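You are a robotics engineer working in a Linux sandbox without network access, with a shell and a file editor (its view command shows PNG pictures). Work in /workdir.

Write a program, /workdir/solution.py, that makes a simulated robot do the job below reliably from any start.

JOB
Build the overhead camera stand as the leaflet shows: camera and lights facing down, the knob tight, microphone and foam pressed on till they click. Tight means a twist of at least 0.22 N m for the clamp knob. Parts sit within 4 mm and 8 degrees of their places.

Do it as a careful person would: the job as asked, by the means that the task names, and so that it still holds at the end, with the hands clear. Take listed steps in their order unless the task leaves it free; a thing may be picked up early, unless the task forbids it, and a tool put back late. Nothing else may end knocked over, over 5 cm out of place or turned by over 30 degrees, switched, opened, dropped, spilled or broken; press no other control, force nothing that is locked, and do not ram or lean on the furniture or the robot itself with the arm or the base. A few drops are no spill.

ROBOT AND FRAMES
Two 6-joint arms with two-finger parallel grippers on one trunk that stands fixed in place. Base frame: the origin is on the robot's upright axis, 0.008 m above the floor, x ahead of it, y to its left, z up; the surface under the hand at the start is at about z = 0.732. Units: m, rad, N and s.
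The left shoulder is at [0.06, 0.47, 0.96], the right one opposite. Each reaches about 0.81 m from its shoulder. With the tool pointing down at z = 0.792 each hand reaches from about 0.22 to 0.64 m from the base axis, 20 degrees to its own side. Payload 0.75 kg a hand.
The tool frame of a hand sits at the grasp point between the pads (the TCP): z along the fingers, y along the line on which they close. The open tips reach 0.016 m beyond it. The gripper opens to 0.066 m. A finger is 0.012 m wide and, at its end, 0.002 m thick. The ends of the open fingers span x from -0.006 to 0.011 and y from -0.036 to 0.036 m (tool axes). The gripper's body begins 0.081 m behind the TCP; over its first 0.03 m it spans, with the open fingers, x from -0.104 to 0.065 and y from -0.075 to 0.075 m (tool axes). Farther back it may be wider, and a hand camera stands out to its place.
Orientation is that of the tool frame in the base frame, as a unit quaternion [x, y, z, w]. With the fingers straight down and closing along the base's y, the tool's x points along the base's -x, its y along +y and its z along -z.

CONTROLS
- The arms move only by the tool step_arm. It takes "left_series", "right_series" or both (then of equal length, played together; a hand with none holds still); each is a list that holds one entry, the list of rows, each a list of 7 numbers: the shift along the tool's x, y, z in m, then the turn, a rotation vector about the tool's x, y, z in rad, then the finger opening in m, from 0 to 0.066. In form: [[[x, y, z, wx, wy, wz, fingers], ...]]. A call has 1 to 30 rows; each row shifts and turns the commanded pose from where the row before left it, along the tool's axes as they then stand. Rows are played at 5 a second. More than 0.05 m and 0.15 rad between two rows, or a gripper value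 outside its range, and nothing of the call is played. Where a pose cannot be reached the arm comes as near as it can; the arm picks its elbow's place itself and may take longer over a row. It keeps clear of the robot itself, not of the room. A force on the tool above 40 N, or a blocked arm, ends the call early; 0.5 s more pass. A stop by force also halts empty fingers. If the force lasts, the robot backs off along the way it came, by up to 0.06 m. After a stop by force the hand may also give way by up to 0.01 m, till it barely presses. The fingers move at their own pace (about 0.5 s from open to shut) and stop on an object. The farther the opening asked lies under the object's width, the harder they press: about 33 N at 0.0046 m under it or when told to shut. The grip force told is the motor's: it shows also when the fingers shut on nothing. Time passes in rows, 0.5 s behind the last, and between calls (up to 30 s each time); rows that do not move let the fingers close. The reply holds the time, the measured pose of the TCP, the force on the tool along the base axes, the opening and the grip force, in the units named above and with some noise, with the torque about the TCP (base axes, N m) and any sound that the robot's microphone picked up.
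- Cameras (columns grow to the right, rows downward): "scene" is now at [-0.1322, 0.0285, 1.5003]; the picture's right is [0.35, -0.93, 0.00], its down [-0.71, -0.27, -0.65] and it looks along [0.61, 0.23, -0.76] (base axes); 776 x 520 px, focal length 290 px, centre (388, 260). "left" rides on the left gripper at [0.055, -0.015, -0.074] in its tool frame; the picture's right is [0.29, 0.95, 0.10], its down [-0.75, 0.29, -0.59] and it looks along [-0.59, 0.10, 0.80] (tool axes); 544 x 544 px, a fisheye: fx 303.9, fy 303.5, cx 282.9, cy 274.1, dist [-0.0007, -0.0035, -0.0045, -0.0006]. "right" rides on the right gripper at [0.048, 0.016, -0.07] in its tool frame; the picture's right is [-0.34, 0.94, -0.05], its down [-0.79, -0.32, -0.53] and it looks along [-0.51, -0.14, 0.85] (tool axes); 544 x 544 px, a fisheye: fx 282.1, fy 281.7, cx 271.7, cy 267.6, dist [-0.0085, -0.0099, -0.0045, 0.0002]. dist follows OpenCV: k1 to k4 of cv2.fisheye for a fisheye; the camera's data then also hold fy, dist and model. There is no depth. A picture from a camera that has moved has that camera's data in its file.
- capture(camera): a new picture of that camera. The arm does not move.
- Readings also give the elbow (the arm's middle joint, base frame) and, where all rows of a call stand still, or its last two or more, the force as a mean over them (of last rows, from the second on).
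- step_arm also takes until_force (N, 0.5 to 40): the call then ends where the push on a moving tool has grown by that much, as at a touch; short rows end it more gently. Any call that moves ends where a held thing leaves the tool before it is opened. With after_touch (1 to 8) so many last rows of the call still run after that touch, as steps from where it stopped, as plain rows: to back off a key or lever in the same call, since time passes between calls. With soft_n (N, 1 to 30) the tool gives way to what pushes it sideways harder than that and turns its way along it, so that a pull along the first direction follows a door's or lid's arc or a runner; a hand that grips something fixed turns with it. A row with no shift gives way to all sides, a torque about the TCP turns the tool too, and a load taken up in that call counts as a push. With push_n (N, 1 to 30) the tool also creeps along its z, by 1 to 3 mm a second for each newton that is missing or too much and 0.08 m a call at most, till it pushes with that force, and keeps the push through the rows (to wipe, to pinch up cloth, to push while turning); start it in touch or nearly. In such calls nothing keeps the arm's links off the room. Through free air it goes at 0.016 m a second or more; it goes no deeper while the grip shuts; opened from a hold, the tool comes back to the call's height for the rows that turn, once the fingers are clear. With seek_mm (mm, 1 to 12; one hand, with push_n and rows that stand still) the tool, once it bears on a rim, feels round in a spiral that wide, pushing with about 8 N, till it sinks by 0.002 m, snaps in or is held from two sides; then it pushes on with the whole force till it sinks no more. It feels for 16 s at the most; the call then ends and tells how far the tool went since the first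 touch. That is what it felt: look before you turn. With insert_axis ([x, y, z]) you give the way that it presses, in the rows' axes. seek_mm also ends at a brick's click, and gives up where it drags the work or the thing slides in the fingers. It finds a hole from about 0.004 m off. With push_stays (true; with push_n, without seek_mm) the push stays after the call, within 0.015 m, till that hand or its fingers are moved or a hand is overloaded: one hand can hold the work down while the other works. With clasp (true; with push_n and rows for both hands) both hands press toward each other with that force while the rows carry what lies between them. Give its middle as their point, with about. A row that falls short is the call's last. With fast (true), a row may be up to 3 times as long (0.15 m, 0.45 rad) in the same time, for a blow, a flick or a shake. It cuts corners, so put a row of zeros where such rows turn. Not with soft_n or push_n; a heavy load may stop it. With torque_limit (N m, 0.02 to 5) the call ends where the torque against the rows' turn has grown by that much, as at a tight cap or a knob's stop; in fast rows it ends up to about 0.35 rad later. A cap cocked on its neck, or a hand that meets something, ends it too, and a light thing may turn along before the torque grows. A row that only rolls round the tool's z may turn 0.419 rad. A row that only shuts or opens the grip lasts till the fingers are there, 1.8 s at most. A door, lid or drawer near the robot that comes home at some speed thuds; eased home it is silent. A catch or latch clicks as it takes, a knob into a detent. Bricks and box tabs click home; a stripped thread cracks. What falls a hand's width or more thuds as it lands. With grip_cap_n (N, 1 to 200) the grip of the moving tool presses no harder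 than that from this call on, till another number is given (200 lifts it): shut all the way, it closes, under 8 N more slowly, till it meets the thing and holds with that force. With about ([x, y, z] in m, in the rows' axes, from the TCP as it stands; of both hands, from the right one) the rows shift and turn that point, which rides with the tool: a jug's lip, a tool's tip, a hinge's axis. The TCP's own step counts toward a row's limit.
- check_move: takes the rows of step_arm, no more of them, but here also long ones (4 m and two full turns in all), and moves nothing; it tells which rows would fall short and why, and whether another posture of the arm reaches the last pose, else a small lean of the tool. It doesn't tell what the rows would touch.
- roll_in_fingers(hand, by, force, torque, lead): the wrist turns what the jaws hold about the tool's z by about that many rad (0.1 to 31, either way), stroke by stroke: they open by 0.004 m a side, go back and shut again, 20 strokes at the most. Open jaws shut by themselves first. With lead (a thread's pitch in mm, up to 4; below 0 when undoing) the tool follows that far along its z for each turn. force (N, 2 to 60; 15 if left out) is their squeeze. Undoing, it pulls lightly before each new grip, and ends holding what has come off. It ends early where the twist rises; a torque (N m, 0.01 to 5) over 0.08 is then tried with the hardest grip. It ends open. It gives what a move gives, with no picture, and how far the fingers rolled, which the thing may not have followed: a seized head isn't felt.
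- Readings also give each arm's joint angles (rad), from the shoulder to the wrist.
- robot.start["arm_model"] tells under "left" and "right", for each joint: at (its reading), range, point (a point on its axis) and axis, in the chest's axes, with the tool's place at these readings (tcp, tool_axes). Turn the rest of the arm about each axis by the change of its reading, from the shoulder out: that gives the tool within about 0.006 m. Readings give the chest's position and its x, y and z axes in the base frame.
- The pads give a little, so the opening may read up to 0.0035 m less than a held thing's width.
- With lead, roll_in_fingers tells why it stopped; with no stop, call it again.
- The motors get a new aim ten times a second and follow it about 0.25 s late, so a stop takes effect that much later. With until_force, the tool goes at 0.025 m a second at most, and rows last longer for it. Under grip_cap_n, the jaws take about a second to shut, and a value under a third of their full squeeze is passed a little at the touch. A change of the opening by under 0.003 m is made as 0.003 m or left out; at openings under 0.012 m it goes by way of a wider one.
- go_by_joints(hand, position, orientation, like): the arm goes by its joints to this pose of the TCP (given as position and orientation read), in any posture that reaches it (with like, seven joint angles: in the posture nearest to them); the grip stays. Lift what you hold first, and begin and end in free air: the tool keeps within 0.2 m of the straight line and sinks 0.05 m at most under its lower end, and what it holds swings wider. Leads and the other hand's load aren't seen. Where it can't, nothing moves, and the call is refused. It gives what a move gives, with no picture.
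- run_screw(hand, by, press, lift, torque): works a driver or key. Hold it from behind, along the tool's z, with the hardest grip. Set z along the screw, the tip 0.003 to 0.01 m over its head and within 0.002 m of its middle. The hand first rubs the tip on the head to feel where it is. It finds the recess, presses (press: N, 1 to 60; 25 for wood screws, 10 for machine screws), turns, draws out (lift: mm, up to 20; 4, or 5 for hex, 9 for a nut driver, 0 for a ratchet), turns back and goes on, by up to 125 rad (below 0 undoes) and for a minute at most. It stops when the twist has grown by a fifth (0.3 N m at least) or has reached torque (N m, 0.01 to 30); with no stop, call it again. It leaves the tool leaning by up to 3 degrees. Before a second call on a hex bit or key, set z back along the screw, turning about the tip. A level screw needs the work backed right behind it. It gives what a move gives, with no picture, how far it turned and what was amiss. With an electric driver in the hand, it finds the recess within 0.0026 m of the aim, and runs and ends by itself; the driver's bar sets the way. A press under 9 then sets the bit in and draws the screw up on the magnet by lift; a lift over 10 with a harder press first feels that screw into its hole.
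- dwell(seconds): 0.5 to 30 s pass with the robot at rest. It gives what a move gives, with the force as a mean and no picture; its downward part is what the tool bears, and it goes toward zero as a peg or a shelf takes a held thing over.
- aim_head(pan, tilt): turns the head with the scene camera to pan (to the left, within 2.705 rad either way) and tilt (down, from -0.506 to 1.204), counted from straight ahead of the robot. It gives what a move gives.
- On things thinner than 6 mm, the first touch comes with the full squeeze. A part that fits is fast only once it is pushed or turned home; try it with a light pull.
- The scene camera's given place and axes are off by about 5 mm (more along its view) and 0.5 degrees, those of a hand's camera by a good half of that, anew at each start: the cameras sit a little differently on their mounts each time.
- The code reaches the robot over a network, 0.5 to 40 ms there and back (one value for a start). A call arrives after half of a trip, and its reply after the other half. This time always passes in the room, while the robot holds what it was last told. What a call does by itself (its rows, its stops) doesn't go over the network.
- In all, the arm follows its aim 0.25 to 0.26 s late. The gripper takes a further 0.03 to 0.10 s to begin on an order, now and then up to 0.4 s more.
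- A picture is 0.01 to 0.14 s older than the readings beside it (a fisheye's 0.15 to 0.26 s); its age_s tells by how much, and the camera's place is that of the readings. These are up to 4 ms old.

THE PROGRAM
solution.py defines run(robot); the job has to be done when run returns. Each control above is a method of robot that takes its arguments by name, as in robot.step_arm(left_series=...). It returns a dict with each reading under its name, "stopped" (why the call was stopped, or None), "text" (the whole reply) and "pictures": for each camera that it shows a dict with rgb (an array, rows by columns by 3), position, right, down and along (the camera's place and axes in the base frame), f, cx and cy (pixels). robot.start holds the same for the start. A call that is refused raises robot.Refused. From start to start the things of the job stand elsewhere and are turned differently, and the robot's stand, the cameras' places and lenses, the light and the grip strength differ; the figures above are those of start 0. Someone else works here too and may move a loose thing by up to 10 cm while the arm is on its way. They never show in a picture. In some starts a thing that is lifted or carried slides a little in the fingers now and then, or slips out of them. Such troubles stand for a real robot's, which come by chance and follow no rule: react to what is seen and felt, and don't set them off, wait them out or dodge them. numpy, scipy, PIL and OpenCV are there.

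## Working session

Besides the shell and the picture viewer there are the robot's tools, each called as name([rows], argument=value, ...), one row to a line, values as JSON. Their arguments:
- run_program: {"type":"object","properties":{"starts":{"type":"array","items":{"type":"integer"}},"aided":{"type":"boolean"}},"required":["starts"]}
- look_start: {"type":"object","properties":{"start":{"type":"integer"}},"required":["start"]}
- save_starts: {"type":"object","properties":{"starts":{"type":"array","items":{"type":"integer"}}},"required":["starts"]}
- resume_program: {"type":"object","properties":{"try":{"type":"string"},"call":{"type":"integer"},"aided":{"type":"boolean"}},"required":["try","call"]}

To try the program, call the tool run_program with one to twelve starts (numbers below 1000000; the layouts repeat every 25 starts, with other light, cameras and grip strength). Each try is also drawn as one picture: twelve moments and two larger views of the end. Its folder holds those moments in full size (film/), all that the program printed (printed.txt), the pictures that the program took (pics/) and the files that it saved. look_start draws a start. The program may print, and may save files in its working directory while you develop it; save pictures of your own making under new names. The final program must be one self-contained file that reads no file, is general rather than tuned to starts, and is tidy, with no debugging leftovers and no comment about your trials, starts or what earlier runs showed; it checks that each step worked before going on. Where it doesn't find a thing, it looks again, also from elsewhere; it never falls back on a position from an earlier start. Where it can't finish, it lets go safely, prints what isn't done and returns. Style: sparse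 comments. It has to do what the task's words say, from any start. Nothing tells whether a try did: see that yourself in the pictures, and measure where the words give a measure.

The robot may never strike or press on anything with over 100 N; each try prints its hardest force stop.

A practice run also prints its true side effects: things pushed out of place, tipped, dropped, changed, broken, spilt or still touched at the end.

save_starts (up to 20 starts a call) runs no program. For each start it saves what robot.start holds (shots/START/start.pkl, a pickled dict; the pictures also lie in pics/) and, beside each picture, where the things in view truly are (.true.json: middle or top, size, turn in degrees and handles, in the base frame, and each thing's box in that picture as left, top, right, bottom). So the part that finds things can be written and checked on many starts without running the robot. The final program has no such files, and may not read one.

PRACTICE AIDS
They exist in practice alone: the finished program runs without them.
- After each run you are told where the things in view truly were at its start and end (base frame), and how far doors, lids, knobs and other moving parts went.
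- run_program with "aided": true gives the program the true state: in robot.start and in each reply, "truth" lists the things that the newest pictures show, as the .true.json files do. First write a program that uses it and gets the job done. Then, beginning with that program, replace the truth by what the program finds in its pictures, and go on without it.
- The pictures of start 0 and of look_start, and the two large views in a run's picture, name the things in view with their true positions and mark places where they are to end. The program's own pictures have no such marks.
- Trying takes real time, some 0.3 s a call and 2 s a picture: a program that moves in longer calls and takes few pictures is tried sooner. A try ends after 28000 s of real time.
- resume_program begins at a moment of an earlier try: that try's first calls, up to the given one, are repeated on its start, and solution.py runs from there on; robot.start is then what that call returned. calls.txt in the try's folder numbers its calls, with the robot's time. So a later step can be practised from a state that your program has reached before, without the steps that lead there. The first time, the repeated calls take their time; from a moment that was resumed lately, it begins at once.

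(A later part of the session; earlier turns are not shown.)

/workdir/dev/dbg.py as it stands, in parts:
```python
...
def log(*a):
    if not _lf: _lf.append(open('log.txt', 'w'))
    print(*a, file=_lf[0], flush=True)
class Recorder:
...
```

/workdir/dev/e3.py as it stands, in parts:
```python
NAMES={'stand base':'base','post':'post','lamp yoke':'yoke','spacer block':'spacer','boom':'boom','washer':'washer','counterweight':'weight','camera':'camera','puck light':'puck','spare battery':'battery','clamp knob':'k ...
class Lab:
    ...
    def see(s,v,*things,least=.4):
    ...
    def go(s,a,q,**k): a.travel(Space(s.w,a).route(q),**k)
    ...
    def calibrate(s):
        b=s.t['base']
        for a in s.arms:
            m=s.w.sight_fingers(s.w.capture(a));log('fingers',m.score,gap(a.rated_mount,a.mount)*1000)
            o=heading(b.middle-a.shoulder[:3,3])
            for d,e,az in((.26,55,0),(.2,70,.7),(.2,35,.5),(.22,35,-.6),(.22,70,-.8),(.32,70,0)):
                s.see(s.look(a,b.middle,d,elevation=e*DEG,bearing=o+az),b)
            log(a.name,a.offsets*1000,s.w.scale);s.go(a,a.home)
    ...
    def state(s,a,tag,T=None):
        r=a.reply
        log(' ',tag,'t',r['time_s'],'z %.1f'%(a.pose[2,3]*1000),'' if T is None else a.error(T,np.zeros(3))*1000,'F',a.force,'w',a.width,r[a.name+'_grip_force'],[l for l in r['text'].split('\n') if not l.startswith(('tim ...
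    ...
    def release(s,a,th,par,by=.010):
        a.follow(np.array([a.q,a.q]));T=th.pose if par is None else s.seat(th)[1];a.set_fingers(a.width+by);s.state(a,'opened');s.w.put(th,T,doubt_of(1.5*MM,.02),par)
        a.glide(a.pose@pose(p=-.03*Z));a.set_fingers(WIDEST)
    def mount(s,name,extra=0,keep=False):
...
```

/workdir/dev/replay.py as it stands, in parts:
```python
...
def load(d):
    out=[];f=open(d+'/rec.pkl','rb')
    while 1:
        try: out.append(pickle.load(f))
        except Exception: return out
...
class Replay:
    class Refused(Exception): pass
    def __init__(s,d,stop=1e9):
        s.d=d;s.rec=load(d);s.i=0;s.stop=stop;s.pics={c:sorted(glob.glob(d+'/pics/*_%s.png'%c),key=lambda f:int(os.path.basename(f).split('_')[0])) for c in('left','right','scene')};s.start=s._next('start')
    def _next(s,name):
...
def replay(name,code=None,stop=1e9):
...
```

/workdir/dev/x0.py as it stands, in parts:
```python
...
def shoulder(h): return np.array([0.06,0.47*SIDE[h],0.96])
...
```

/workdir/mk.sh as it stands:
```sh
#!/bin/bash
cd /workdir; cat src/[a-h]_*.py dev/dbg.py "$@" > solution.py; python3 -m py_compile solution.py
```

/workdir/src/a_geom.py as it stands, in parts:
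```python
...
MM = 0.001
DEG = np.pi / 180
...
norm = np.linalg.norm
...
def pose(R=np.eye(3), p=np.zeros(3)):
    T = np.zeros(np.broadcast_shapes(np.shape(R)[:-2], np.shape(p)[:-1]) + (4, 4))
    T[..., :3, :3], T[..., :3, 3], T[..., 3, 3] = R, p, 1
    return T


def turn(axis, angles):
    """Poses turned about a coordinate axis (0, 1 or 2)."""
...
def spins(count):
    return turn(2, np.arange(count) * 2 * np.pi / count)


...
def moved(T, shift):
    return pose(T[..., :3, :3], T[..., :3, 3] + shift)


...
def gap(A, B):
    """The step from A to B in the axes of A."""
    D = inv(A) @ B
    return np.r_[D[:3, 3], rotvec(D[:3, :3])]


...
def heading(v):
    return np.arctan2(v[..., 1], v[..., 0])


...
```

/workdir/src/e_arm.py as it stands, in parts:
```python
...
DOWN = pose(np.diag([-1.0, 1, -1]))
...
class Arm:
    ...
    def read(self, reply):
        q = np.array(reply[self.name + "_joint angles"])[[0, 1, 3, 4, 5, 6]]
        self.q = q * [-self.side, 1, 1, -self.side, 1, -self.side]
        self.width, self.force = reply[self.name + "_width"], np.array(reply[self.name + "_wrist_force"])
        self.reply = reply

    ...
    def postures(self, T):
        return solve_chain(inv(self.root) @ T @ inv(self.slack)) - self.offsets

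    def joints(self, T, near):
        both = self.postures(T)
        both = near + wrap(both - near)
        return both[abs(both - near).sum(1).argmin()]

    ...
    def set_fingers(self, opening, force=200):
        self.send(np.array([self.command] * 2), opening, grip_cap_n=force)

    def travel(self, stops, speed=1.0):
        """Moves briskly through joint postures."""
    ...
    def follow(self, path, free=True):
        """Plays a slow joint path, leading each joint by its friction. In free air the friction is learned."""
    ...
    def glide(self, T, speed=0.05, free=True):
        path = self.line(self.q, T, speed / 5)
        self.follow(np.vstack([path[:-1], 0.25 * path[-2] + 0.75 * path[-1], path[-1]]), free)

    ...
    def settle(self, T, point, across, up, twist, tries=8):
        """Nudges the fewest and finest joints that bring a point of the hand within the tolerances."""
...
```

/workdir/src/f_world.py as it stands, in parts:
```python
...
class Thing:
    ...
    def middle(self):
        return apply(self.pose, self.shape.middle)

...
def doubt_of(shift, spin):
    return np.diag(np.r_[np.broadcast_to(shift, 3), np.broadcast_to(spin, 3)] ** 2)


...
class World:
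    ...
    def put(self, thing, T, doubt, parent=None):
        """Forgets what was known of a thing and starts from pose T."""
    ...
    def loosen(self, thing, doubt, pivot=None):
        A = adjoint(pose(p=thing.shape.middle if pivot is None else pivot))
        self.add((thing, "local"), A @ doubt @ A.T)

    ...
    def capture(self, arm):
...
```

```bash
cd /workdir && head -5 runs/013_start12/calls.txt && python3 - <<'E'
import sys; sys.path.insert(0,'dev')
from replay import load
r=load('runs/013_start12'); print(len(r),[ (i,x[0]) for i,x in enumerate(r)][:6],[(i,x[0]) for i,x in enumerate(r)][328:333])
print(r[327][2]['text']); print(r[331][2]['text'])
print([t for t in r[332][2]['truth'] if t['name'] in('clamp knob','washer','post','boom')])
E
```

```text
1 0.8 s go_by_joints
2 2.3 s step_arm
3 3.1 s go_by_joints
4 5.2 s step_arm
5 6.3 s aim_head
339 [(0, 'start'), (1, 'go_by_joints'), (2, 'step_arm'), (3, 'go_by_joints'), (4, 'step_arm'), (5, 'aim_head')] [(328, 'capture'), (329, 'capture'), (330, 'step_arm'), (331, 'roll_in_fingers'), (332, 'capture')]
time_s: 397.8
left_position: [0.4451, 0.1137, 0.9922]
left_orientation: [0.276, 0.959, -0.041, 0.054]
left_wrist_force: [0.9, -0.8, 9.8]
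left_ft_torque: [0.12, 0.09, -0.04]
left_width: 0.0297
left_grip_force: 33.4
left_joint angles: [0.737, 0.51, 0.0, 1.072, 0.026, 1.429, 0.173]
left_elbow: [0.2069, 0.3369, 1.1928]
right_position: [0.4602, 0.0194, 0.9946]
right_orientation: [0.111, 0.82, 0.557, -0.065]
right_wrist_force: [-3.6, -3.1, 1.1]
right_ft_torque: [-0.01, -0.03, 0.09]
right_width: 0.066
right_grip_force: 0.0
right_joint angles: [0.654, 0.602, 0.0, 1.328, 1.374, 0.834, 0.103]
right_elbow: [0.234, -0.3371, 1.174]
left joints allow a turn about the tool's z of: [3.142, -2.793]
chest position: [-0.0002, -0.0, 0.96]
chest axes: [[1.0, 0.0, 0.0001], [0.0, 1.0, 0.0001], [-0.0001, -0.0001, 1.0]]
head pan, tilt: [0.0, 0.902]
time_s: 432.8
left_position: [0.4373, 0.1185, 0.9804]
left_orientation: [0.97, -0.24, 0.031, 0.029]
left_wrist_force: [0.8, -1.3, 0.1]
left_ft_torque: [-0.1, -0.12, 0.07]
left_width: 0.0301
left_grip_force: 12.9
left_joint angles: [0.742, 0.513, 0.0, 1.101, 0.021, 1.443, -2.889]
left_elbow: [0.2072, 0.336, 1.1921]
right_position: [0.3231, -0.4409, 1.117]
right_orientation: [-0.05, 0.99, 0.01, 0.134]
right_wrist_force: [2.1, 0.3, 1.8]
right_ft_torque: [0.03, -0.03, -0.04]
right_width: 0.066
right_grip_force: 0.1
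right_joint angles: [0.106, -0.471, 0.0, 1.857, 0.005, 1.489, 0.005]
right_elbow: [-0.0232, -0.4791, 1.2541]
chest position: [-0.0001, -0.0, 0.96]
chest axes: [[1.0, 0.0, 0.0], [0.0, 1.0, 0.0], [0.0, 0.0, 1.0]]
head pan, tilt: [0.0, 0.902]
fingers rolled: 2.845
strokes: 5
stopped: the arm has no room for the strokes
[{'name': 'post', 'centre': [0.439, 0.108, 0.865], 'size': [0.019, 0.019, 0.215], 'yaw': -94.0, 'tilt': 1, 'foot_top_z': [0.757, 0.973]}, {'name': 'boom', 'centre': [0.413, 0.111, 0.952], 'size': [0.064, 0.187, 0.031], 'yaw': -94.0, 'tilt': 2, 'foot_top_z': [0.932, 0.971]}, {'name': 'washer', 'centre': [0.438, 0.109, 0.96], 'size': [0.023, 0.023, 0.003], 'yaw': 90.0, 'tilt': 2, 'foot_top_z': [0.958, 0.962]}, {'name': 'clamp knob', 'centre': [0.439, 0.109, 0.978], 'size': [0.033, 0.033, 0.019], 'yaw': 96.0, 'tilt': 1, 'foot_top_z': [0.968, 0.988]}]
```

```bash
cd /workdir && cat > dev/resume.py <<'E'
import sys
class Resume:
    def __init__(s,robot,name,n):
        sys.path.insert(0,'/workdir/dev');import replay
        s._p=replay.Replay('/workdir/runs/'+name);s._p.Refused=robot.Refused;s._r=robot;s._n=n;s.start=s._p.start;s.Refused=robot.Refused
    def __getattr__(s,name): return getattr(s._p if s._p.i<=s._n else s._r,name)
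E
cat > dev/e5.py <<'E'
def ktruth(s):
    t=[t for t in s.robot.capture(camera='scene')['truth'] if t['name']=='clamp knob']
    return {k:v for k,v in t[0].items() if k not in('name','size')} if t else None
def run(robot):
    robot=Recorder(Resume(robot,'013_start12',330));s=Lab(robot);s.calibrate();c=s.t['post'].middle
    s.spots=[c[:2]+[0,d] for d in(-.1,0)]+[s.t['boom'].middle[:2],s.t['base'].middle[:2]+[-.05,-.16]]
    for n in('post','yoke','spacer','boom','washer'): s.mount(n)
    a=s.mount('knob',keep=True);k=s.t['knob'];post=s.t['post'];log('LIVE')
    a.follow(np.array([a.q,a.q]));T=k.pose@turn(2,30*DEG);a.set_fingers(.045);s.w.put(k,T,doubt_of(1.5*MM,[.02,.02,.1]),post)
    s.see(s.w.capture(a),k)
    def grip():
        G=[k.pose@S@moved(DOWN,(.0095+.016)*Z) for S in spins(6)]
        qs=[a.postures(g)[0] for g in G];i=np.argmin([q[5] if q[5]>-2.9 else 9 for q in qs]);return G[i],qs[i]
    for stroke in range(8):
        G,q=grip();a.glide(moved(a.pose,.004*Z));a.travel([a.joints(moved(G,.006*Z),q)]);a.glide(moved(G,.004*Z));s.w.loosen(k,doubt_of(1.5*MM,[.01,.01,.1]));s.see(s.w.capture(a),k,s.t['boom'])
        G=min((k.pose@S@moved(DOWN,(.0095+.016)*Z) for S in spins(6)),key=lambda g:norm(gap(g,G)[3:]))
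        a.glide(G);a.settle(G,.012*Z,.7*MM,1*MM,.015,4);a.set_fingers(0);s.state(a,'closed',G);s.w.put(k,k.pose,doubt_of(1*MM,.02),a);log(a.q,ktruth(s));stop=False
        while a.q[5]<2.6:
            G=G@turn(2,.4);a.glide(moved(G,-.002*Z),.06,free=False);s.state(a,'turn',G);tq=a.reply[a.name+'_ft_torque'];log('      q5 %.3f lag %.3f'%(a.q[5],a.command[5]-a.q[5]),'T',tq,ktruth(s))
            if abs(tq[2])>.33: stop=True;break
        a.follow(np.array([a.q,a.q]));T=k.pose;a.set_fingers(.045);s.w.put(k,T,doubt_of(1.5*MM,[.02,.02,.1]),post);s.see(s.w.capture(a),k)
        if stop: break
    a.glide(moved(a.pose,.05*Z))
E
./mk.sh dev/e3.py dev/resume.py dev/e5.py
```

```text
(no output)
```

resume_program(try="013_start12", call=330, aided=true)

```text
start 12: the program ran to its end; ended at 778 s after 321 calls; force stops 0; side effects: none; picture: runs/014_start12/film.png
truly, at the start (base frame, m): stand base middle [0.38, 0.112, 0.778], turned -94.0 degrees; post middle [0.526, 0.078, 0.755], turned -54.0 degrees; lamp yoke middle [0.499, 0.38, 0.763], turned 77.0 degrees; spacer block middle [0.406, 0.254, 0.752], turned 73.0 degrees; boom middle [0.332, -0.238, 0.767], turned -8.0 degrees; washer middle [0.389, 0.326, 0.754], turned -106.0 degrees; counterweight middle [0.324, 0.327, 0.754], turned -37.0 degrees; camera middle [0.559, -0.12, 0.76], turned 71.0 degrees; puck light middle [0.253, 0.44, 0.755], turned -141.0 degrees; puck light middle [0.351, 0.457, 0.759], turned 137.0 degrees; spare battery middle [0.425, -0.073, 0.754], turned 103.0 degrees; clamp knob middle [0.366, 0.392, 0.755], turned 63.0 degrees; microphone middle [0.501, -0.125, 0.754], turned -123.0 degrees; foam windshield middle [0.457, -0.348, 0.75], turned -148.0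 degrees; painting t-shirt middle [0.554, -0.705, 0.764], its own corners (two of the hem, then the upper outer ends) [[0.572, -0.712, 0.739], [0.535, -0.655, 0.739], [0.512, -0.619, 0.743], [0.623, -0.775, 0.739]], the middle of its top edge [0.549, -0.59, 0.739], 24% lying open
truly, at the end (base frame, m): stand base middle [0.38, 0.112, 0.778], turned -94.0 degrees; post middle [0.439, 0.108, 0.865], turned -94.0 degrees; lamp yoke middle [0.399, 0.111, 0.912], turned -95.0 degrees; spacer block middle [0.439, 0.107, 0.93], turned 175.0 degrees; boom middle [0.413, 0.11, 0.952], turned -95.0 degrees; washer middle [0.439, 0.107, 0.959], turned 88.0 degrees; counterweight middle [0.324, 0.327, 0.754], turned -37.0 degrees; camera middle [0.559, -0.12, 0.76], turned 71.0 degrees; puck light middle [0.252, 0.439, 0.755], turned -142.0 degrees; puck light middle [0.414, 0.427, 0.759], turned 137.0 degrees; spare battery middle [0.425, -0.073, 0.754], turned 103.0 degrees; clamp knob middle [0.438, 0.108, 0.971], turned -4.0 degrees; microphone middle [0.502, -0.126, 0.754], turned -123.0 degrees; foam windshield middle [0.457, -0.348, 0.75], turned -148.0 degrees; camera stand board middle [0.423, 0.1, 0.746], turned -89.0 degrees; camera stand leaflet middle [0.747, -0.056, 0.862], turned -102.0 degrees
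```

```bash
cd /workdir; sed -n '/LIVE/,$p' runs/014_start12/log.txt | python3 -c "
import sys,re
L=sys.stdin.read().split('\n');n=0
for i,l in enumerate(L):
    if l.strip().startswith('turn'):
        n+=1
        if n%4==0 or i>len(L)-26: print(re.sub(r'\s+',' ',l)[:125],re.sub(r'\s+',' ',L[i+1]).replace('\'','').replace('centre: ','').replace('foot_top_z',''))
    elif not l.strip().startswith('q5'): print(re.sub(r'\s+',' ',l)[:150])
"
```

```text
LIVE
 see 201 left knob sc 0.79 n 138 sur 6 [ -1.92 -1.69 2.4 3.15 19.26 -75.54]
 see 202 left knob sc 0.79 n 138 sur 1 [-0.74 -1.05 -0.98 1.73 2.88 0.65]
 see 203 left boom sc 0.41 n 266 sur 3 [-1.02 -0.42 0.3 -1.74 -0.85 0.89]
 closed t 434.4 z 993.8 [-0.05 -0.89 0.47 -7.59 -3.84 -0.41] F [ 2.1 -2.1 0.3] w 0.0302 33.0 
[-0.73 0.65 0.82 -0.04 1.72 -2.72] {'centre': [0.438, 0.108, 0.979], 'yaw': -99.0, 'tilt': 0, 'foot_top_z': [0.969, 0.988]}
 turn t 442.2 z 993.6 [ 1. 0.67 0.61 -0.42 -0.78 -3.11] F [-5.3 3.6 1. ] w 0.0297 31.3   q5 -1.124 lag 0.001 T [-0.18, -0.1, 0.06] {[0.438, 0.107, 0.978], yaw: 173.0, tilt: 0, : [0.969, 0.988]}
 turn t 450.1 z 993.6 [ 0.76 -0.14 0.61 -1.05 -1.6 -6.02] F [-0.5 0.4 -0.4] w 0.0296 31.1   q5 0.473 lag 0.003 T [-0.19, 0.08, 0.08] {[0.438, 0.106, 0.978], yaw: 82.0, tilt: 1, : [0.968, 0.988]}
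 turn t 458.0 z 993.2 [-0.23 -0.53 1.03 -3.97 1.13 -9.31] F [ 3.2 -3.3 0.3] w 0.0296 30.1   q5 2.070 lag 0.005 T [0.06, 0.13, 0.09] {[0.438, 0.108, 0.978], yaw: -9.0, tilt: 0, : [0.968, 0.988]}
 see 204 left knob sc 0.78 n 138 sur 2 [-1.53 0.97 0.31 -2.89 11.5 85.62]
 see 205 left knob sc 0.78 n 138 sur 0 [-0.23 0.01 -0.92 1.54 -4.23 -4.6 ]
 see 206 left boom sc 0.54 n 325 sur 20 [-0.94 -2.67 -0.94 -0.8 2.26 0.87]
 closed t 481.3 z 994.8 [-0.59 0.4 -0.34 -5.71 -1.13 -0.37] F [ 4. -2.5 0.9] w 0.0302 32.8 
[-0.74 0.65 0.82 -0.04 1.72 -2.44] {'centre': [0.439, 0.108, 0.978], 'yaw': -55.0, 'tilt': 0, 'foot_top_z': [0.968, 0.987]}
 turn t 485.4 z 995.4 [-0.78 0.93 -0.92 5.25 3.02 -7.79] F [-0.9 0.7 0. ] w 0.0301 33.0   q5 -1.649 lag 0.006 T [0.2, 0.26, 0.08] {[0.44, 0.108, 0.977], yaw: -101.0, tilt: 0, : [0.968, 0.987]}
 turn t 493.3 z 994.9 [ 1.44 1.64 -0.45 5.84 -3.4 -2.35] F [-0.5 -0.4 2. ] w 0.0299 32.6   q5 -0.044 lag 0.004 T [-0.14, 0.17, 0.06] {[0.441, 0.106, 0.977], yaw: 166.0, tilt: 1, : [0.967, 0.987]}
 turn t 501.2 z 994.2 [-0.44 -1.74 0.23 -1.3 -0.54 -5.94] F [ 4.7 -3.9 3.4] w 0.0298 30.9   q5 1.553 lag 0.002 T [0.19, 0.2, 0.1] {[0.441, 0.106, 0.977], yaw: 73.0, tilt: 0, : [0.967, 0.987]}
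 see 207 left knob sc 0.80 n 138 sur 3 [ -1.27 2.48 -0.12 7.75 8.29 -54.63]
 see 208 left knob sc 0.84 n 138 sur 1 [-0.18 0.21 1.08 -1.44 -6.41 -4.45]
 see 209 left boom sc 0.56 n 328 sur 9 [-0.75 -1.4 1.05 -1.21 0.04 1.32]
 closed t 527.0 z 995.8 [ 0.5 -0.28 -1.83 6.13 5.08 1.67] F [ 1.5 0.1 -0.6] w 0.0317 33.6 
[-0.73 0.63 0.85 -0.04 1.69 -2.42] {'centre': [0.438, 0.108, 0.977], 'yaw': 4.0, 'tilt': 1, 'foot_top_z': [0.967, 0.986]}
 turn t 529.0 z 996.4 [ 1.17 0.33 -2.42 8.09 3.38 -5.15] F [-3.4 3.9 1.8] w 0.0317 31.9   q5 -2.026 lag 0.005 T [-0.09, 0.04, 0.02] {[0.438, 0.108, 0.977], yaw: -19.0, tilt: 1, : [0.967, 0.986]}
 turn t 536.9 z 995.7 [ 0.5 0.87 -1.67 6.57 0.23 -3.21] F [-0.3 0.7 3.3] w 0.0317 33.3   q5 -0.422 lag 0.003 T [-0.07, 0.16, 0.04] {[0.44, 0.106, 0.976], yaw: -110.0, tilt: 0, : [0.966, 0.986]}
 turn t 544.9 z 995.7 [ 0.98 -0.86 -1.66 1.46 -0.5 -8.47] F [-1.3 1. 5.1] w 0.0317 32.8   q5 1.171 lag 0.007 T [0.04, 0.19, 0.06] {[0.439, 0.107, 0.976], yaw: 158.0, tilt: 0, : [0.966, 0.986]}
 turn t 552.8 z 995.4 [ 0.55 -0.23 -1.34 1.56 1.25 -2.44] F [ 6. -5.2 4.3] w 0.0317 32.8   q5 2.775 lag 0.002 T [0.09, 0.08, 0.05] {[0.438, 0.106, 0.976], yaw: 66.0, tilt: 1, : [0.966, 0.986]}
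 see 210 left knob sc 0.76 n 138 sur 0 [ 0.21 0.66 0.1 -0.82 -2.43 10.95]
 see 211 left knob sc 0.80 n 138 sur 0 [-0.02 0.03 -0.66 -5.03 1.61 -6.42]
 see 212 left boom sc 0.57 n 317 sur 9 [-0.71 -1.62 -0.41 1.93 -0.08 -0.19]
 closed t 571.7 z 993.1 [-0.23 0.77 -0.36 6.54 -1.64 0.55] F [ 2.9 -3.1 0.5] w 0.0301 33.4 
[-0.73 0.64 0.84 -0.05 1.69 -2.46] {'centre': [0.438, 0.107, 0.976], 'yaw': 67.0, 'tilt': 0, 'foot_top_z': [0.966, 0.985]}
 turn t 579.6 z 992.6 [ 1.5 1.11 0.12 3. -1.48 -4.65] F [-2.6 1. 3.4] w 0.0297 32.9   q5 -0.866 lag 0.008 T [0.02, -0.07, 0.07] {[0.44, 0.108, 0.975], yaw: -22.0, tilt: 0, : [0.966, 0.985]}
 turn t 587.7 z 993.0 [ 1.02 -0.48 -0.32 -3.62 -5.15 -7.96] F [-0.3 0.6 0.1] w 0.0296 32.7   q5 0.731 lag 0.009 T [-0.17, 0.17, 0.08] {[0.439, 0.106, 0.975], yaw: -113.0, tilt: 1, : [0.965, 0.985]}
 turn t 595.6 z 991.9 [ 0.38 -0.24 0.81 -2.29 -0.5 -1.15] F [ 2. -0.6 2.1] w 0.0295 32.6   q5 2.334 lag 0.003 T [0.25, -0.02, 0.1] {[0.438, 0.107, 0.975], yaw: 156.0, tilt: 1, : [0.965, 0.985]}
 see 213 left knob sc 0.79 n 138 sur 1 [ 1.29 0.48 -0.2 -2.09 -2.66 77.62]
 see 214 left knob sc 0.83 n 138 sur 0 [ 0.42 -0.03 -0.5 0.55 4.98 -2.36]
 see 215 left boom sc 0.58 n 305 sur 8 [-0.49 -1.59 -0.27 1.55 0.02 0.94]
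 closed t 615.8 z 991.9 [ 0.34 -1.1 -0.19 -3.33 -2.33 2.83] F [-3.9 5.2 0.4] w 0.0302 32.4 
[-0.73 0.64 0.84 -0.04 1.7 -2.58] {'centre': [0.438, 0.108, 0.975], 'yaw': 133.0, 'tilt': 1, 'foot_top_z': [0.965, 0.985]}
 turn t 621.9 z 991.4 [-0.61 0.51 0.35 3.87 -1.25 -3.69] F [-5. 2.8 2. ] w 0.03 31.3   q5 -1.381 lag 0.005 T [-0.13, -0.1, 0.09] {[0.439, 0.108, 0.974], yaw: 63.0, tilt: 0, : [0.965, 0.984]}
 turn t 629.9 z 991.8 [ 0.67 0.08 -0.14 3.87 2.3 -4.88] F [-5.9 3.3 -0.1] w 0.0298 31.0   q5 0.216 lag 0.008 T [-0.08, 0.24, 0.07] {[0.44, 0.107, 0.974], yaw: -30.0, tilt: 0, : [0.964, 0.984]}
 turn t 637.8 z 991.3 [ 0.39 -0.49 0.43 1.08 2.85 -2.15] F [ 4.3 -3.2 5.6] w 0.0297 30.6   q5 1.815 lag 0.005 T [0.19, 0.03, 0.09] {[0.44, 0.106, 0.974], yaw: -123.0, tilt: 0, : [0.964, 0.983]}
 see 216 left knob sc 0.77 n 138 sur 3 [ 1.11 -2.24 0.27 -1.42 -5.08 -65.94]
 see 217 left knob sc 0.80 n 138 sur 0 [ 0.06 -0.54 0.08 -0.55 2.13 -6.61]
 see 218 left boom sc 0.60 n 307 sur 6 [-0.44 -1.14 0.25 3.31 -1.89 -0.58]
 closed t 657.8 z 991.0 [-0.04 0.34 -0.11 4.07 3.79 -0.26] F [ 2.6 -1.6 -0.8] w 0.0317 32.6 
[-0.73 0.64 0.85 -0.04 1.68 -2.55] {'centre': [0.439, 0.108, 0.974], 'yaw': -169.0, 'tilt': 0, 'foot_top_z': [0.964, 0.983]}
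 turn t 661.7 z 990.5 [ 0.24 0.18 0.37 1.99 1.66 -5.22] F [-3.1 2.5 0.6] w 0.0317 32.6   q5 -1.751 lag 0.010 T [-0.02, -0.17, 0.08] {[0.439, 0.108, 0.973], yaw: 146.0, tilt: 0, : [0.964, 0.983]}
 turn t 669.8 z 990.1 [ 0.87 -0.2 0.76 -1.23 -6.51 -5.99] F [ 1.9 -4.2 -0.4] w 0.0317 33.1   q5 -0.150 lag 0.010 T [-0.08, 0.17, 0.07] {[0.439, 0.107, 0.973], yaw: 54.0, tilt: 0, : [0.963, 0.983]}
 turn t 677.7 z 990.3 [ 0.72 -0.85 0.59 -1.6 -2.43 -9.43] F [ 0.2 -0.4 0.1] w 0.0317 32.2   q5 1.443 lag 0.013 T [-0.14, 0.01, 0.08] {[0.44, 0.108, 0.973], yaw: -37.0, tilt: 0, : [0.963, 0.982]}
 see 219 left knob sc 0.81 n 138 sur 0 [ 0.54 0.41 -0.2 0.49 3.29 13.19]
 see 220 left knob sc 0.76 n 138 sur 0 [ 0.31 -0.29 -0.31 3.79 -3.9 2.53]
 see 221 left boom sc 0.59 n 304 sur 6 [-0.05 -0.99 0.03 1.3 -0.61 -5.04]
 closed t 701.1 z 990.9 [-0.81 0.99 -1.08 0.84 0.89 -0.03] F [ 0.3 -0.1 0.8] w 0.0301 33.2 
[-0.73 0.65 0.83 -0.04 1.7 -2.6 ] {'centre': [0.439, 0.107, 0.973], 'yaw': -106.0, 'tilt': 0, 'foot_top_z': [0.963, 0.982]}
 turn t 703.0 z 991.1 [-0.06 1.82 -1.26 7.24 1.87 -5.63] F [ 3.8 -4.5 1.8] w 0.0299 33.0   q5 -2.208 lag 0.013 T [0.05, 0.28, 0.08] {[0.439, 0.107, 0.973], yaw: -127.0, tilt: 0, : [0.963, 0.982]}
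 turn t 710.9 z 990.6 [ 0.33 0.96 -0.78 3.96 1.32 -3.81] F [-3.8 3. 2.4] w 0.0297 32.9   q5 -0.604 lag 0.011 T [-0.12, 0.07, 0.08] {[0.441, 0.107, 0.972], yaw: 142.0, tilt: 0, : [0.962, 0.982]}
 turn t 718.8 z 989.8 [ 0.19 -0.44 0.05 -5.53 -6.35 -0.14] F [-1.9 2.4 2.8] w 0.0296 33.3   q5 1.000 lag 0.006 T [0.12, 0.24, 0.1] {[0.44, 0.106, 0.972], yaw: 51.0, tilt: 1, : [0.962, 0.982]}
 turn t 726.7 z 989.6 [-0.52 -0.04 0.26 1.06 2.12 -4.06] F [ 5.9 -5.5 2.2] w 0.0295 32.9   q5 2.594 lag 0.010 T [0.26, 0.1, 0.06] {[0.438, 0.107, 0.972], yaw: -40.0, tilt: 0, : [0.962, 0.981]}
 see 222 left knob sc 0.83 n 138 sur 1 [-0.19 0.46 0.63 1.3 4.21 68.94]
 see 223 left knob sc 0.78 n 138 sur 0 [-0.09 -0.17 -0.14 1.37 -6.38 -1.12]
 see 224 left boom sc 0.58 n 367 sur 3 [ 0.13 -1.04 0.04 0.03 -2.23 0.66]
 closed t 748.3 z 989.5 [-0.35 0.26 -0.53 0.09 0.51 0.84] F [ 0. -0.2 0.8] w 0.0302 32.9 
[-0.73 0.64 0.85 -0.04 1.68 -2.31] {'centre': [0.439, 0.107, 0.972], 'yaw': -62.0, 'tilt': 0, 'foot_top_z': [0.962, 0.981]}
 turn t 754.2 z 990.0 [-0.24 0.7 -1.1 8.64 6.39 -6.89] F [-2. 0.5 1.2] w 0.0301 33.5   q5 -1.115 lag 0.009 T [-0.1, 0.07, 0.1] {[0.44, 0.108, 0.971], yaw: -131.0, tilt: 0, : [0.962, 0.981]}
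 turn t 756.2 z 990.0 [ 0.4 1.05 -1.09 10.5 4.98 -7.74] F [-1.8 0.4 0.3] w 0.03 33.0   q5 -0.716 lag 0.011 T [-0.09, 0.15, 0.07] {[0.44, 0.107, 0.971], yaw: -155.0, tilt: 0, : [0.962, 0.981]}
 turn t 758.2 z 990.2 [ 1.09 0.67 -1.22 8.04 1.91 -3.77] F [-4.7 3.5 0.8] w 0.03 33.4   q5 -0.312 lag 0.007 T [-0.19, 0.14, 0.05] {[0.439, 0.107, 0.971], yaw: -178.0, tilt: 0, : [0.961, 0.981]}
 turn t 760.2 z 989.5 [ 0.81 0.44 -0.53 6.13 2.25 -2.92] F [-1.4 0.8 3.9] w 0.0298 33.0   q5 0.089 lag 0.006 T [-0.1, 0.14, 0.07] {[0.44, 0.107, 0.971], yaw: 158.0, tilt: 0, : [0.961, 0.981]}
 turn t 762.1 z 989.9 [ 1.03 -0.46 -0.98 4.77 3.25 -2.07] F [-3.5 2.4 1.3] w 0.0297 32.9   q5 0.490 lag 0.005 T [-0.11, 0.16, 0.06] {[0.439, 0.107, 0.971], yaw: 135.0, tilt: 0, : [0.961, 0.981]}
 turn t 764.1 z 989.5 [ 0.39 -0.45 -0.51 2.66 2.08 -4.19] F [-4.4 3.6 0.9] w 0.0298 33.0   q5 0.888 lag 0.006 T [0.02, 0.07, 0.05] {[0.44, 0.107, 0.971], yaw: 111.0, tilt: 0, : [0.961, 0.981]}
 turn t 766.1 z 988.9 [-0.16 -0.93 0.08 1.67 3.84 -2.32] F [0.1 0. 2.2] w 0.0298 32.7   q5 1.290 lag 0.004 T [0.18, 0.23, 0.08] {[0.44, 0.107, 0.971], yaw: 88.0, tilt: 0, : [0.961, 0.981]}
 turn t 768.0 z 988.6 [ -0.55 -1.07 0.38 2.18 4.32 -10.3 ] F [ 1.3 -0.6 3.5] w 0.0298 33.6   q5 1.682 lag 0.011 T [0.17, 0.16, 0.04] {[0.44, 0.107, 0.971], yaw: 66.0, tilt: 0, : [0.961, 0.98]}
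 turn t 770.0 z 989.5 [-0.58 -0.09 -0.56 6.59 9.29 -6.24] F [ 3.4 -2.9 7.5] w 0.0298 33.3   q5 2.084 lag 0.008 T [0.13, 0.1, 0.08] {[0.44, 0.106, 0.971], yaw: 43.0, tilt: 0, : [0.961, 0.98]}
 turn t 772.0 z 989.5 [-0.68 0.16 -0.56 7.65 7.98 -6.1 ] F [-2.3 1.8 2.4] w 0.0297 32.8   q5 2.484 lag 0.008 T [-0.22, -0.07, 0.09] {[0.44, 0.106, 0.971], yaw: 19.0, tilt: 0, : [0.961, 0.98]}
 turn t 774.0 z 988.6 [-0.39 0.47 0.34 8.12 4.66 -6.89] F [ 3.3 -3.2 6.6] w 0.0297 33.2   q5 2.883 lag 0.009 T [-0.18, 0.25, 0.07] {[0.439, 0.106, 0.971], yaw: -4.0, tilt: 1, : [0.961, 0.98]}
 see 225 left knob sc 0.81 n 138 sur 2 [ -0.08 1.96 -0.32 9.28 4.32 -60.91]
```

```bash
cd /workdir && head -3 runs/014_start12/calls.txt; tail -6 runs/014_start12/calls.txt; ls runs/014_start12/pics | head -8; ls runs/014_start12/pics | wc -l; ls -l --time-style=full-iso runs/014_start12/pics/*.png | awk '{print $7,$9}' | sed -n '1,12p'; ls -l --time-style=full-iso runs/014_start12/dbg | awk '{print $7,$9}' | sed -n '2p;201,210p;226p'
```

```text
1 0.8 s go_by_joints
2 2.3 s step_arm
3 3.1 s go_by_joints
646 774.0 s step_arm
647 774.0 s capture
648 774.9 s step_arm
649 776.0 s step_arm
650 776.1 s capture
651 778.1 s step_arm
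375_left.json
375_left.png
379_left.json
379_left.png
383_scene.json
383_scene.png
385_scene.json
385_scene.png
262
00:00:00.000000000 runs/014_start12/pics/375_left.png
00:00:00.000000000 runs/014_start12/pics/379_left.png
00:00:00.000000000 runs/014_start12/pics/383_scene.png
00:00:00.000000000 runs/014_start12/pics/385_scene.png
00:00:00.000000000 runs/014_start12/pics/387_scene.png
00:00:00.000000000 runs/014_start12/pics/389_scene.png
00:00:00.000000000 runs/014_start12/pics/391_scene.png
00:00:00.000000000 runs/014_start12/pics/393_scene.png
00:00:00.000000000 runs/014_start12/pics/395_scene.png
00:00:00.000000000 runs/014_start12/pics/397_scene.png
00:00:00.000000000 runs/014_start12/pics/399_scene.png
00:00:00.000000000 runs/014_start12/pics/401_scene.png
10:41:15.775847489 0001.jpg
10:41:34.972263935 0200.jpg
10:42:32.369156924 0201.jpg
10:42:38.283384881 0202.jpg
10:42:38.360708296 0203.jpg
10:44:34.001131584 0204.jpg
10:44:43.808851619 0205.jpg
10:44:43.881730245 0206.jpg
10:46:11.797950435 0207.jpg
10:46:20.386449019 0208.jpg
10:46:20.469311068 0209.jpg
10:55:27.500435382 0225.jpg
```

```bash
cd /workdir && python3 - <<'E'
s=open('dev/resume.py').read()
s=s.replace("s._p=replay.Replay('/workdir/runs/'+name);","s._p=replay.Replay('/workdir/runs/'+name[-1],dirs=['/workdir/runs/'+x for x in name]);")
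open('dev/resume.py','w').write(s)
s=open('dev/replay.py').read()
s=s.replace("def __init__(s,d,stop=1e9):","def __init__(s,d,stop=1e9,dirs=None):").replace("sorted(glob.glob(d+'/pics/*_%s.png'%c),key=lambda f:int(os.path.basename(f).split('_')[0]))","[f for x in dirs or [d] for f in sorted(glob.glob(x+'/pics/*_%s.png'%c),key=lambda f:int(os.path.basename(f).split('_')[0]))]")
open('dev/replay.py','w').write(s)
s=open('dev/e5.py').read().replace("Resume(robot,'013_start12',330)","Resume(robot,['013_start12','014_start12'],651)")
s+='''    log('LIVE2');n=0
    for stroke in range(8):
        out=heading(k.middle-a.shoulder[:3,3]);c=k.pose[:3,3]
        at=lambda az,up=0:pose(p=c+(.0135+up)*Z)@turn(2,out+az)@turn(1,-30*DEG)@DOWN@pose(p=np.array([-3.5,0,-12])*MM)
        if stroke==0: s.go(a,a.postures(at(.8,.03))[0]);a.glide(at(.8,.01))
        else:
            for az in(-.4,0,.4,.8): a.glide(at(az,.006),.1)
        s.w.loosen(k,doubt_of(1.5*MM,[.01,.01,.1]));s.see(s.w.capture(a),k);c=k.pose[:3,3];a.glide(at(.8));a.settle(at(.8),.012*Z,.7*MM,1*MM,.015,4);a.set_fingers(0);s.w.put(k,k.pose,doubt_of(1*MM,.02),a);log(ktruth(s))
        for az in np.arange(.7,-.81,-.1):
            a.glide(at(az),.06,free=False);tq=a.reply[a.name+'_ft_torque'];s.state(a,'turn %.1f T %s'%(az,tq),at(az))
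            if abs(tq[2])>.2 or n:
                n+=1
                if n%2: log(ktruth(s))
        a.follow(np.array([a.q,a.q]));T=k.pose;a.set_fingers(.045);s.w.put(k,T,doubt_of(1.5*MM,[.02,.02,.1]),post);log(ktruth(s))
        if n>12: break
    a.glide(a.pose@pose(p=-.04*Z))
    for name in('battery','puck','puck2','camera','weight','microphone','foam'):
      try:
        for o in s.arms: s.go(o,o.home)
        th=s.t[name];t=min((t for t in robot.capture(camera='scene')['truth'] if NAMES.get(t['name'])==name.rstrip('2')),key=lambda t:norm(t['centre']-th.middle),default=None)
        if t: s.w.put(th,moved(th.pose,t['centre']-th.middle),doubt_of(.005,.03))
        s.mount(name,extra=5*(name in('microphone','foam')))
      except Trouble as e:
        log('TROUBLE',e)
        for o in s.arms:
            if o.held: s.release(o,o.held,None)
'''
open('dev/e6.py','w').write(s)
E
./mk.sh dev/e3.py dev/resume.py dev/e6.py
```

```text
(no output)
```

resume_program(try="014_start12", call=651, aided=true)

```text
start 12: the program ran to its end; ended at 1305 s after 408 calls; force stops 0; side effects: none; picture: runs/015_start12/film.png
truly, at the start (base frame, m): stand base middle [0.38, 0.112, 0.778], turned -94.0 degrees; post middle [0.526, 0.078, 0.755], turned -54.0 degrees; lamp yoke middle [0.499, 0.38, 0.763], turned 77.0 degrees; spacer block middle [0.406, 0.254, 0.752], turned 73.0 degrees; boom middle [0.332, -0.238, 0.767], turned -8.0 degrees; washer middle [0.389, 0.326, 0.754], turned -106.0 degrees; counterweight middle [0.324, 0.327, 0.754], turned -37.0 degrees; camera middle [0.559, -0.12, 0.76], turned 71.0 degrees; puck light middle [0.253, 0.44, 0.755], turned -141.0 degrees; puck light middle [0.351, 0.457, 0.759], turned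 137.0 degrees; spare battery middle [0.425, -0.073, 0.754], turned 103.0 degrees; clamp knob middle [0.366, 0.392, 0.755], turned 63.0 degrees; microphone middle [0.501, -0.125, 0.754], turned -123.0 degrees; foam windshield middle [0.457, -0.348, 0.75], turned -148.0 degrees; painting t-shirt middle [0.554, -0.705, 0.764], its own corners (two of the hem, then the upper outer ends) [[0.572, -0.712, 0.739], [0.535, -0.655, 0.739], [0.512, -0.619, 0.743], [0.623, -0.775, 0.739]], the middle of its top edge [0.549, -0.59, 0.739], 24% lying open
truly, at the end (base frame, m): stand base middle [0.38, 0.113, 0.778], turned -95.0 degrees; post middle [0.439, 0.108, 0.865], turned -95.0 degrees; lamp yoke middle [0.399, 0.112, 0.912], turned -95.0 degrees; spacer block middle [0.439, 0.109, 0.93], turned 174.0 degrees; boom middle [0.413, 0.112, 0.952], turned -96.0 degrees; washer middle [0.438, 0.108, 0.959], turned 86.0 degrees; counterweight middle [0.671, 0.088, 0.747], turned -141.0 degrees; camera middle [0.343, 0.12, 0.952], turned -96.0 degrees; puck light middle [0.359, 0.038, 0.919], turned 87.0 degrees; puck light middle [0.373, 0.191, 0.913], turned 39.0 degrees; spare battery middle [0.425, -0.073, 0.754], turned 103.0 degrees; clamp knob middle [0.438, 0.109, 0.97], turned -98.0 degrees; microphone middle [0.392, 0.114, 0.964], turned -103.0 degrees; foam windshield middle [0.392, 0.114, 0.983], turned 37.0 degrees; camera stand board middle [0.423, 0.101, 0.746], turned -89.0 degrees; camera stand leaflet middle [0.752, -0.059, 0.862], turned -103.0 degrees
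```

```bash
cd /workdir; sed -n '/LIVE2/,/=====/p' runs/015_start12/log.txt | sed -E 's/ +/ /g; s/ t [0-9.]+ z [0-9.]+//' | cut -c1-150 | awk 'NR<60 || NR%6==0' | head -75
```

```text
LIVE2
 see 226 left knob sc 0.72 n 160 sur 1 [-0.54 0.77 -1.5 2.82 -1.44 -0.09]
{'centre': [0.438, 0.11, 0.971], 'yaw': -4.0, 'tilt': 1, 'foot_top_z': [0.961, 0.981]}
 turn 0.7 T [0.01, -0.05, 0.08] [ 2.78 -1.33 5.42 -11.37 -10.17 -0.83] F [ 3.9 -5.2 -0.1] w 0.0312 33.2 
 turn 0.6 T [0.25, -0.08, 0.06] [ 2.55 -2.63 5.36 -9.47 -5.82 1.46] F [ 3.7 -5.2 0.5] w 0.0312 33.3 
 turn 0.5 T [0.25, 0.0, 0.07] [ 2.91 -1.9 5.96 -11.48 -9.96 -0.71] F [ 3.5 -4.1 0.5] w 0.0312 33.1 
 turn 0.4 T [0.3, -0.05, 0.07] [ 2.73 -2.48 6.34 -12.58 -4.87 -3.27] F [ 1.8 -4.6 0.2] w 0.0312 32.7 
 turn 0.3 T [0.29, -0.16, 0.12] [ 2.97 -2.97 6.41 -14.38 -6.28 -7.97] F [ 4.5 -4.1 0.7] w 0.0312 33.0 
 turn 0.2 T [0.2, -0.15, 0.14] [ 1.47 -2.49 6.61 -16.54 -9.32 -7.83] F [ 2.3 -2.9 -2.4] w 0.0312 33.1 
 turn 0.1 T [0.32, -0.18, 0.15] [ 1.89 -3.35 6.36 -17.81 -6.66 -4.89] F [ 4.1 -3.5 0.7] w 0.0312 32.8 
 turn 0.0 T [0.29, -0.26, 0.19] [ 1.28 -3.22 6.52 -20.29 -5.17 -8.54] F [ 1.9 -2.5 -1.2] w 0.0312 32.5 
 turn -0.1 T [0.19, -0.35, 0.25] [ 1.35 -3.49 5.95 -18.01 -6.28 -15.36] F [ 1.5 -2.7 -4.3] w 0.0312 32.8 
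{'centre': [0.439, 0.109, 0.97], 'yaw': -55.0, 'tilt': 0, 'foot_top_z': [0.961, 0.98]}
 turn -0.2 T [0.18, -0.37, 0.31] [ 1. -3.88 6.44 -15.3 -10.81 -15.92] F [-1.9 1.1 -0.7] w 0.0312 32.7 
 turn -0.3 T [0.14, -0.32, 0.41] [ 0.6 -4.26 6.36 -18. -8.76 -24.62] F [-1.1 -0.9 -1.1] w 0.0314 33.0 
{'centre': [0.439, 0.109, 0.97], 'yaw': -66.0, 'tilt': 0, 'foot_top_z': [0.961, 0.98]}
 turn -0.4 T [0.12, -0.13, 0.42] [ 0.74 -3.41 5.99 -18.31 -11.02 -27.61] F [-2.2 -0.5 -1.5] w 0.0315 33.7 
 turn -0.5 T [0.06, -0.23, 0.48] [ 0.47 -4.43 6.48 -18.79 -17.13 -32.55] F [-1.7 0.4 0.5] w 0.0317 33.0 
{'centre': [0.44, 0.108, 0.97], 'yaw': -72.0, 'tilt': 0, 'foot_top_z': [0.961, 0.98]}
 turn -0.6 T [0.07, -0.1, 0.05] [ 0.69 -5.2 6.51 -24.83 -12.42 -18.63] F [-4. 2.7 -0.3] w 0.0309 32.9 
 turn -0.7 T [0.04, -0.1, 0.13] [ -0.88 -7.58 5.84 -28.68 -9.77 -24.26] F [-3.4 1.5 0.1] w 0.03 32.9 
{'centre': [0.44, 0.107, 0.97], 'yaw': -72.0, 'tilt': 0, 'foot_top_z': [0.961, 0.98]}
 turn -0.8 T [0.03, -0.09, 0.24] [ -1.04 -8.27 5.97 -29.42 -12.75 -32.65] F [-4.1 2.3 -0.4] w 0.0294 32.8 
{'centre': [0.438, 0.108, 0.97], 'yaw': -71.0, 'tilt': 0, 'foot_top_z': [0.961, 0.98]}
 see 227 left knob sc 0.66 n 145 sur 17 [ 5.82 -2.79 1.51 14.14 -25.56 374.04]
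{'centre': [0.438, 0.108, 0.97], 'yaw': -70.0, 'tilt': 1, 'foot_top_z': [0.961, 0.98]}
 turn 0.7 T [0.26, 0.11, 0.28] [-0.71 -0.21 0.17 2.61 2.06 -8.77] F [ 4.4 -5.9 -0.4] w 0.0297 32.8 
{'centre': [0.439, 0.108, 0.97], 'yaw': -72.0, 'tilt': 0, 'foot_top_z': [0.961, 0.98]}
 turn 0.6 T [0.36, 0.04, 0.54] [ -1.77 -0.31 -0.96 10.44 5.19 -13.97] F [ 6. -7. 0.1] w 0.0294 33.0 
 turn 0.5 T [0.15, -0.06, 0.59] [ -1.37 0.14 -0.02 9.63 1.8 -16.29] F [ 5.5 -6.3 0.2] w 0.0294 32.6 
{'centre': [0.439, 0.108, 0.97], 'yaw': -80.0, 'tilt': 0, 'foot_top_z': [0.961, 0.98]}
 turn 0.4 T [0.15, -0.08, 0.71] [ -1.8 0.3 -0.6 11.55 -2.69 -22.06] F [ 4.9 -6. 0.4] w 0.0294 33.0 
 turn 0.3 T [0.14, 0.0, 0.75] [ -1.35 0.03 -0.08 13.77 -1.73 -23.61] F [ 6. -6.2 0.1] w 0.0295 32.7 
{'centre': [0.439, 0.108, 0.97], 'yaw': -90.0, 'tilt': 0, 'foot_top_z': [0.961, 0.98]}
 turn 0.2 T [-0.12, 0.03, 0.77] [ -1.3 0.23 -0.33 16.01 -3.94 -34.96] F [ 3.4 -6.6 0.7] w 0.0296 33.3 
 turn 0.1 T [0.04, -0.05, 0.88] [ -1.55 0.31 -1.27 15.17 -7.08 -37.47] F [ 5. -7.4 0.7] w 0.0298 32.7 
{'centre': [0.44, 0.108, 0.97], 'yaw': -98.0, 'tilt': 0, 'foot_top_z': [0.961, 0.98]}
 turn 0.0 T [-0.02, 0.08, 0.65] [ -0.1 -0.63 -0.12 11.02 -5.96 -32.78] F [ 4.3 -5.3 0.1] w 0.0308 33.1 
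 turn -0.1 T [0.02, -0.03, 0.55] [ 0.41 -1.71 0.15 -0.11 -8.37 -27.83] F [-4. 1.8 0.5] w 0.0314 33.1 
{'centre': [0.44, 0.108, 0.97], 'yaw': -99.0, 'tilt': 0, 'foot_top_z': [0.961, 0.98]}
 turn -0.2 T [0.01, -0.02, 0.48] [ -0.49 -1.67 -0.88 -2.92 -6.79 -23.81] F [-3.5 1.6 0. ] w 0.0316 32.5 
 turn -0.3 T [0.02, -0.07, 0.36] [ -0.17 -1.59 0.15 -7.97 -7.15 -24.33] F [-5.2 3.6 0.6] w 0.0316 33.1 
{'centre': [0.44, 0.108, 0.97], 'yaw': -99.0, 'tilt': 0, 'foot_top_z': [0.961, 0.98]}
 turn -0.4 T [0.06, -0.12, 0.22] [ -0.34 -1.66 -0.33 -9.92 -4.4 -20.11] F [-3.6 0.9 -1.1] w 0.0311 33.0 
 turn -0.5 T [0.08, -0.1, 0.1] [ -0.79 -2.35 -0.67 -17.25 -1.84 -17.21] F [-4.1 1.6 0.2] w 0.0299 33.3 
{'centre': [0.44, 0.107, 0.97], 'yaw': -99.0, 'tilt': 0, 'foot_top_z': [0.961, 0.98]}
 turn -0.6 T [0.11, -0.11, 0.37] [ -1.74 -3.18 -0.74 -13.54 -4.63 -30.28] F [-5.3 2.5 1.7] w 0.0294 33.5 
 turn -0.7 T [0.13, -0.14, 0.68] [ -1.14 -2.82 0.14 -15.55 -10.81 -37.91] F [-6.4 3.5 1.1] w 0.0294 32.9 
{'centre': [0.44, 0.107, 0.97], 'yaw': -100.0, 'tilt': 0, 'foot_top_z': [0.961, 0.98]}
 turn -0.8 T [0.06, -0.18, 0.66] [ -1.46 -3.58 -0.15 -19.83 -13.12 -35.7 ] F [-6.6 4.1 1.7] w 0.03 33.2 
{'centre': [0.438, 0.108, 0.97], 'yaw': -99.0, 'tilt': 0, 'foot_top_z': [0.961, 0.98]}
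===== battery
```

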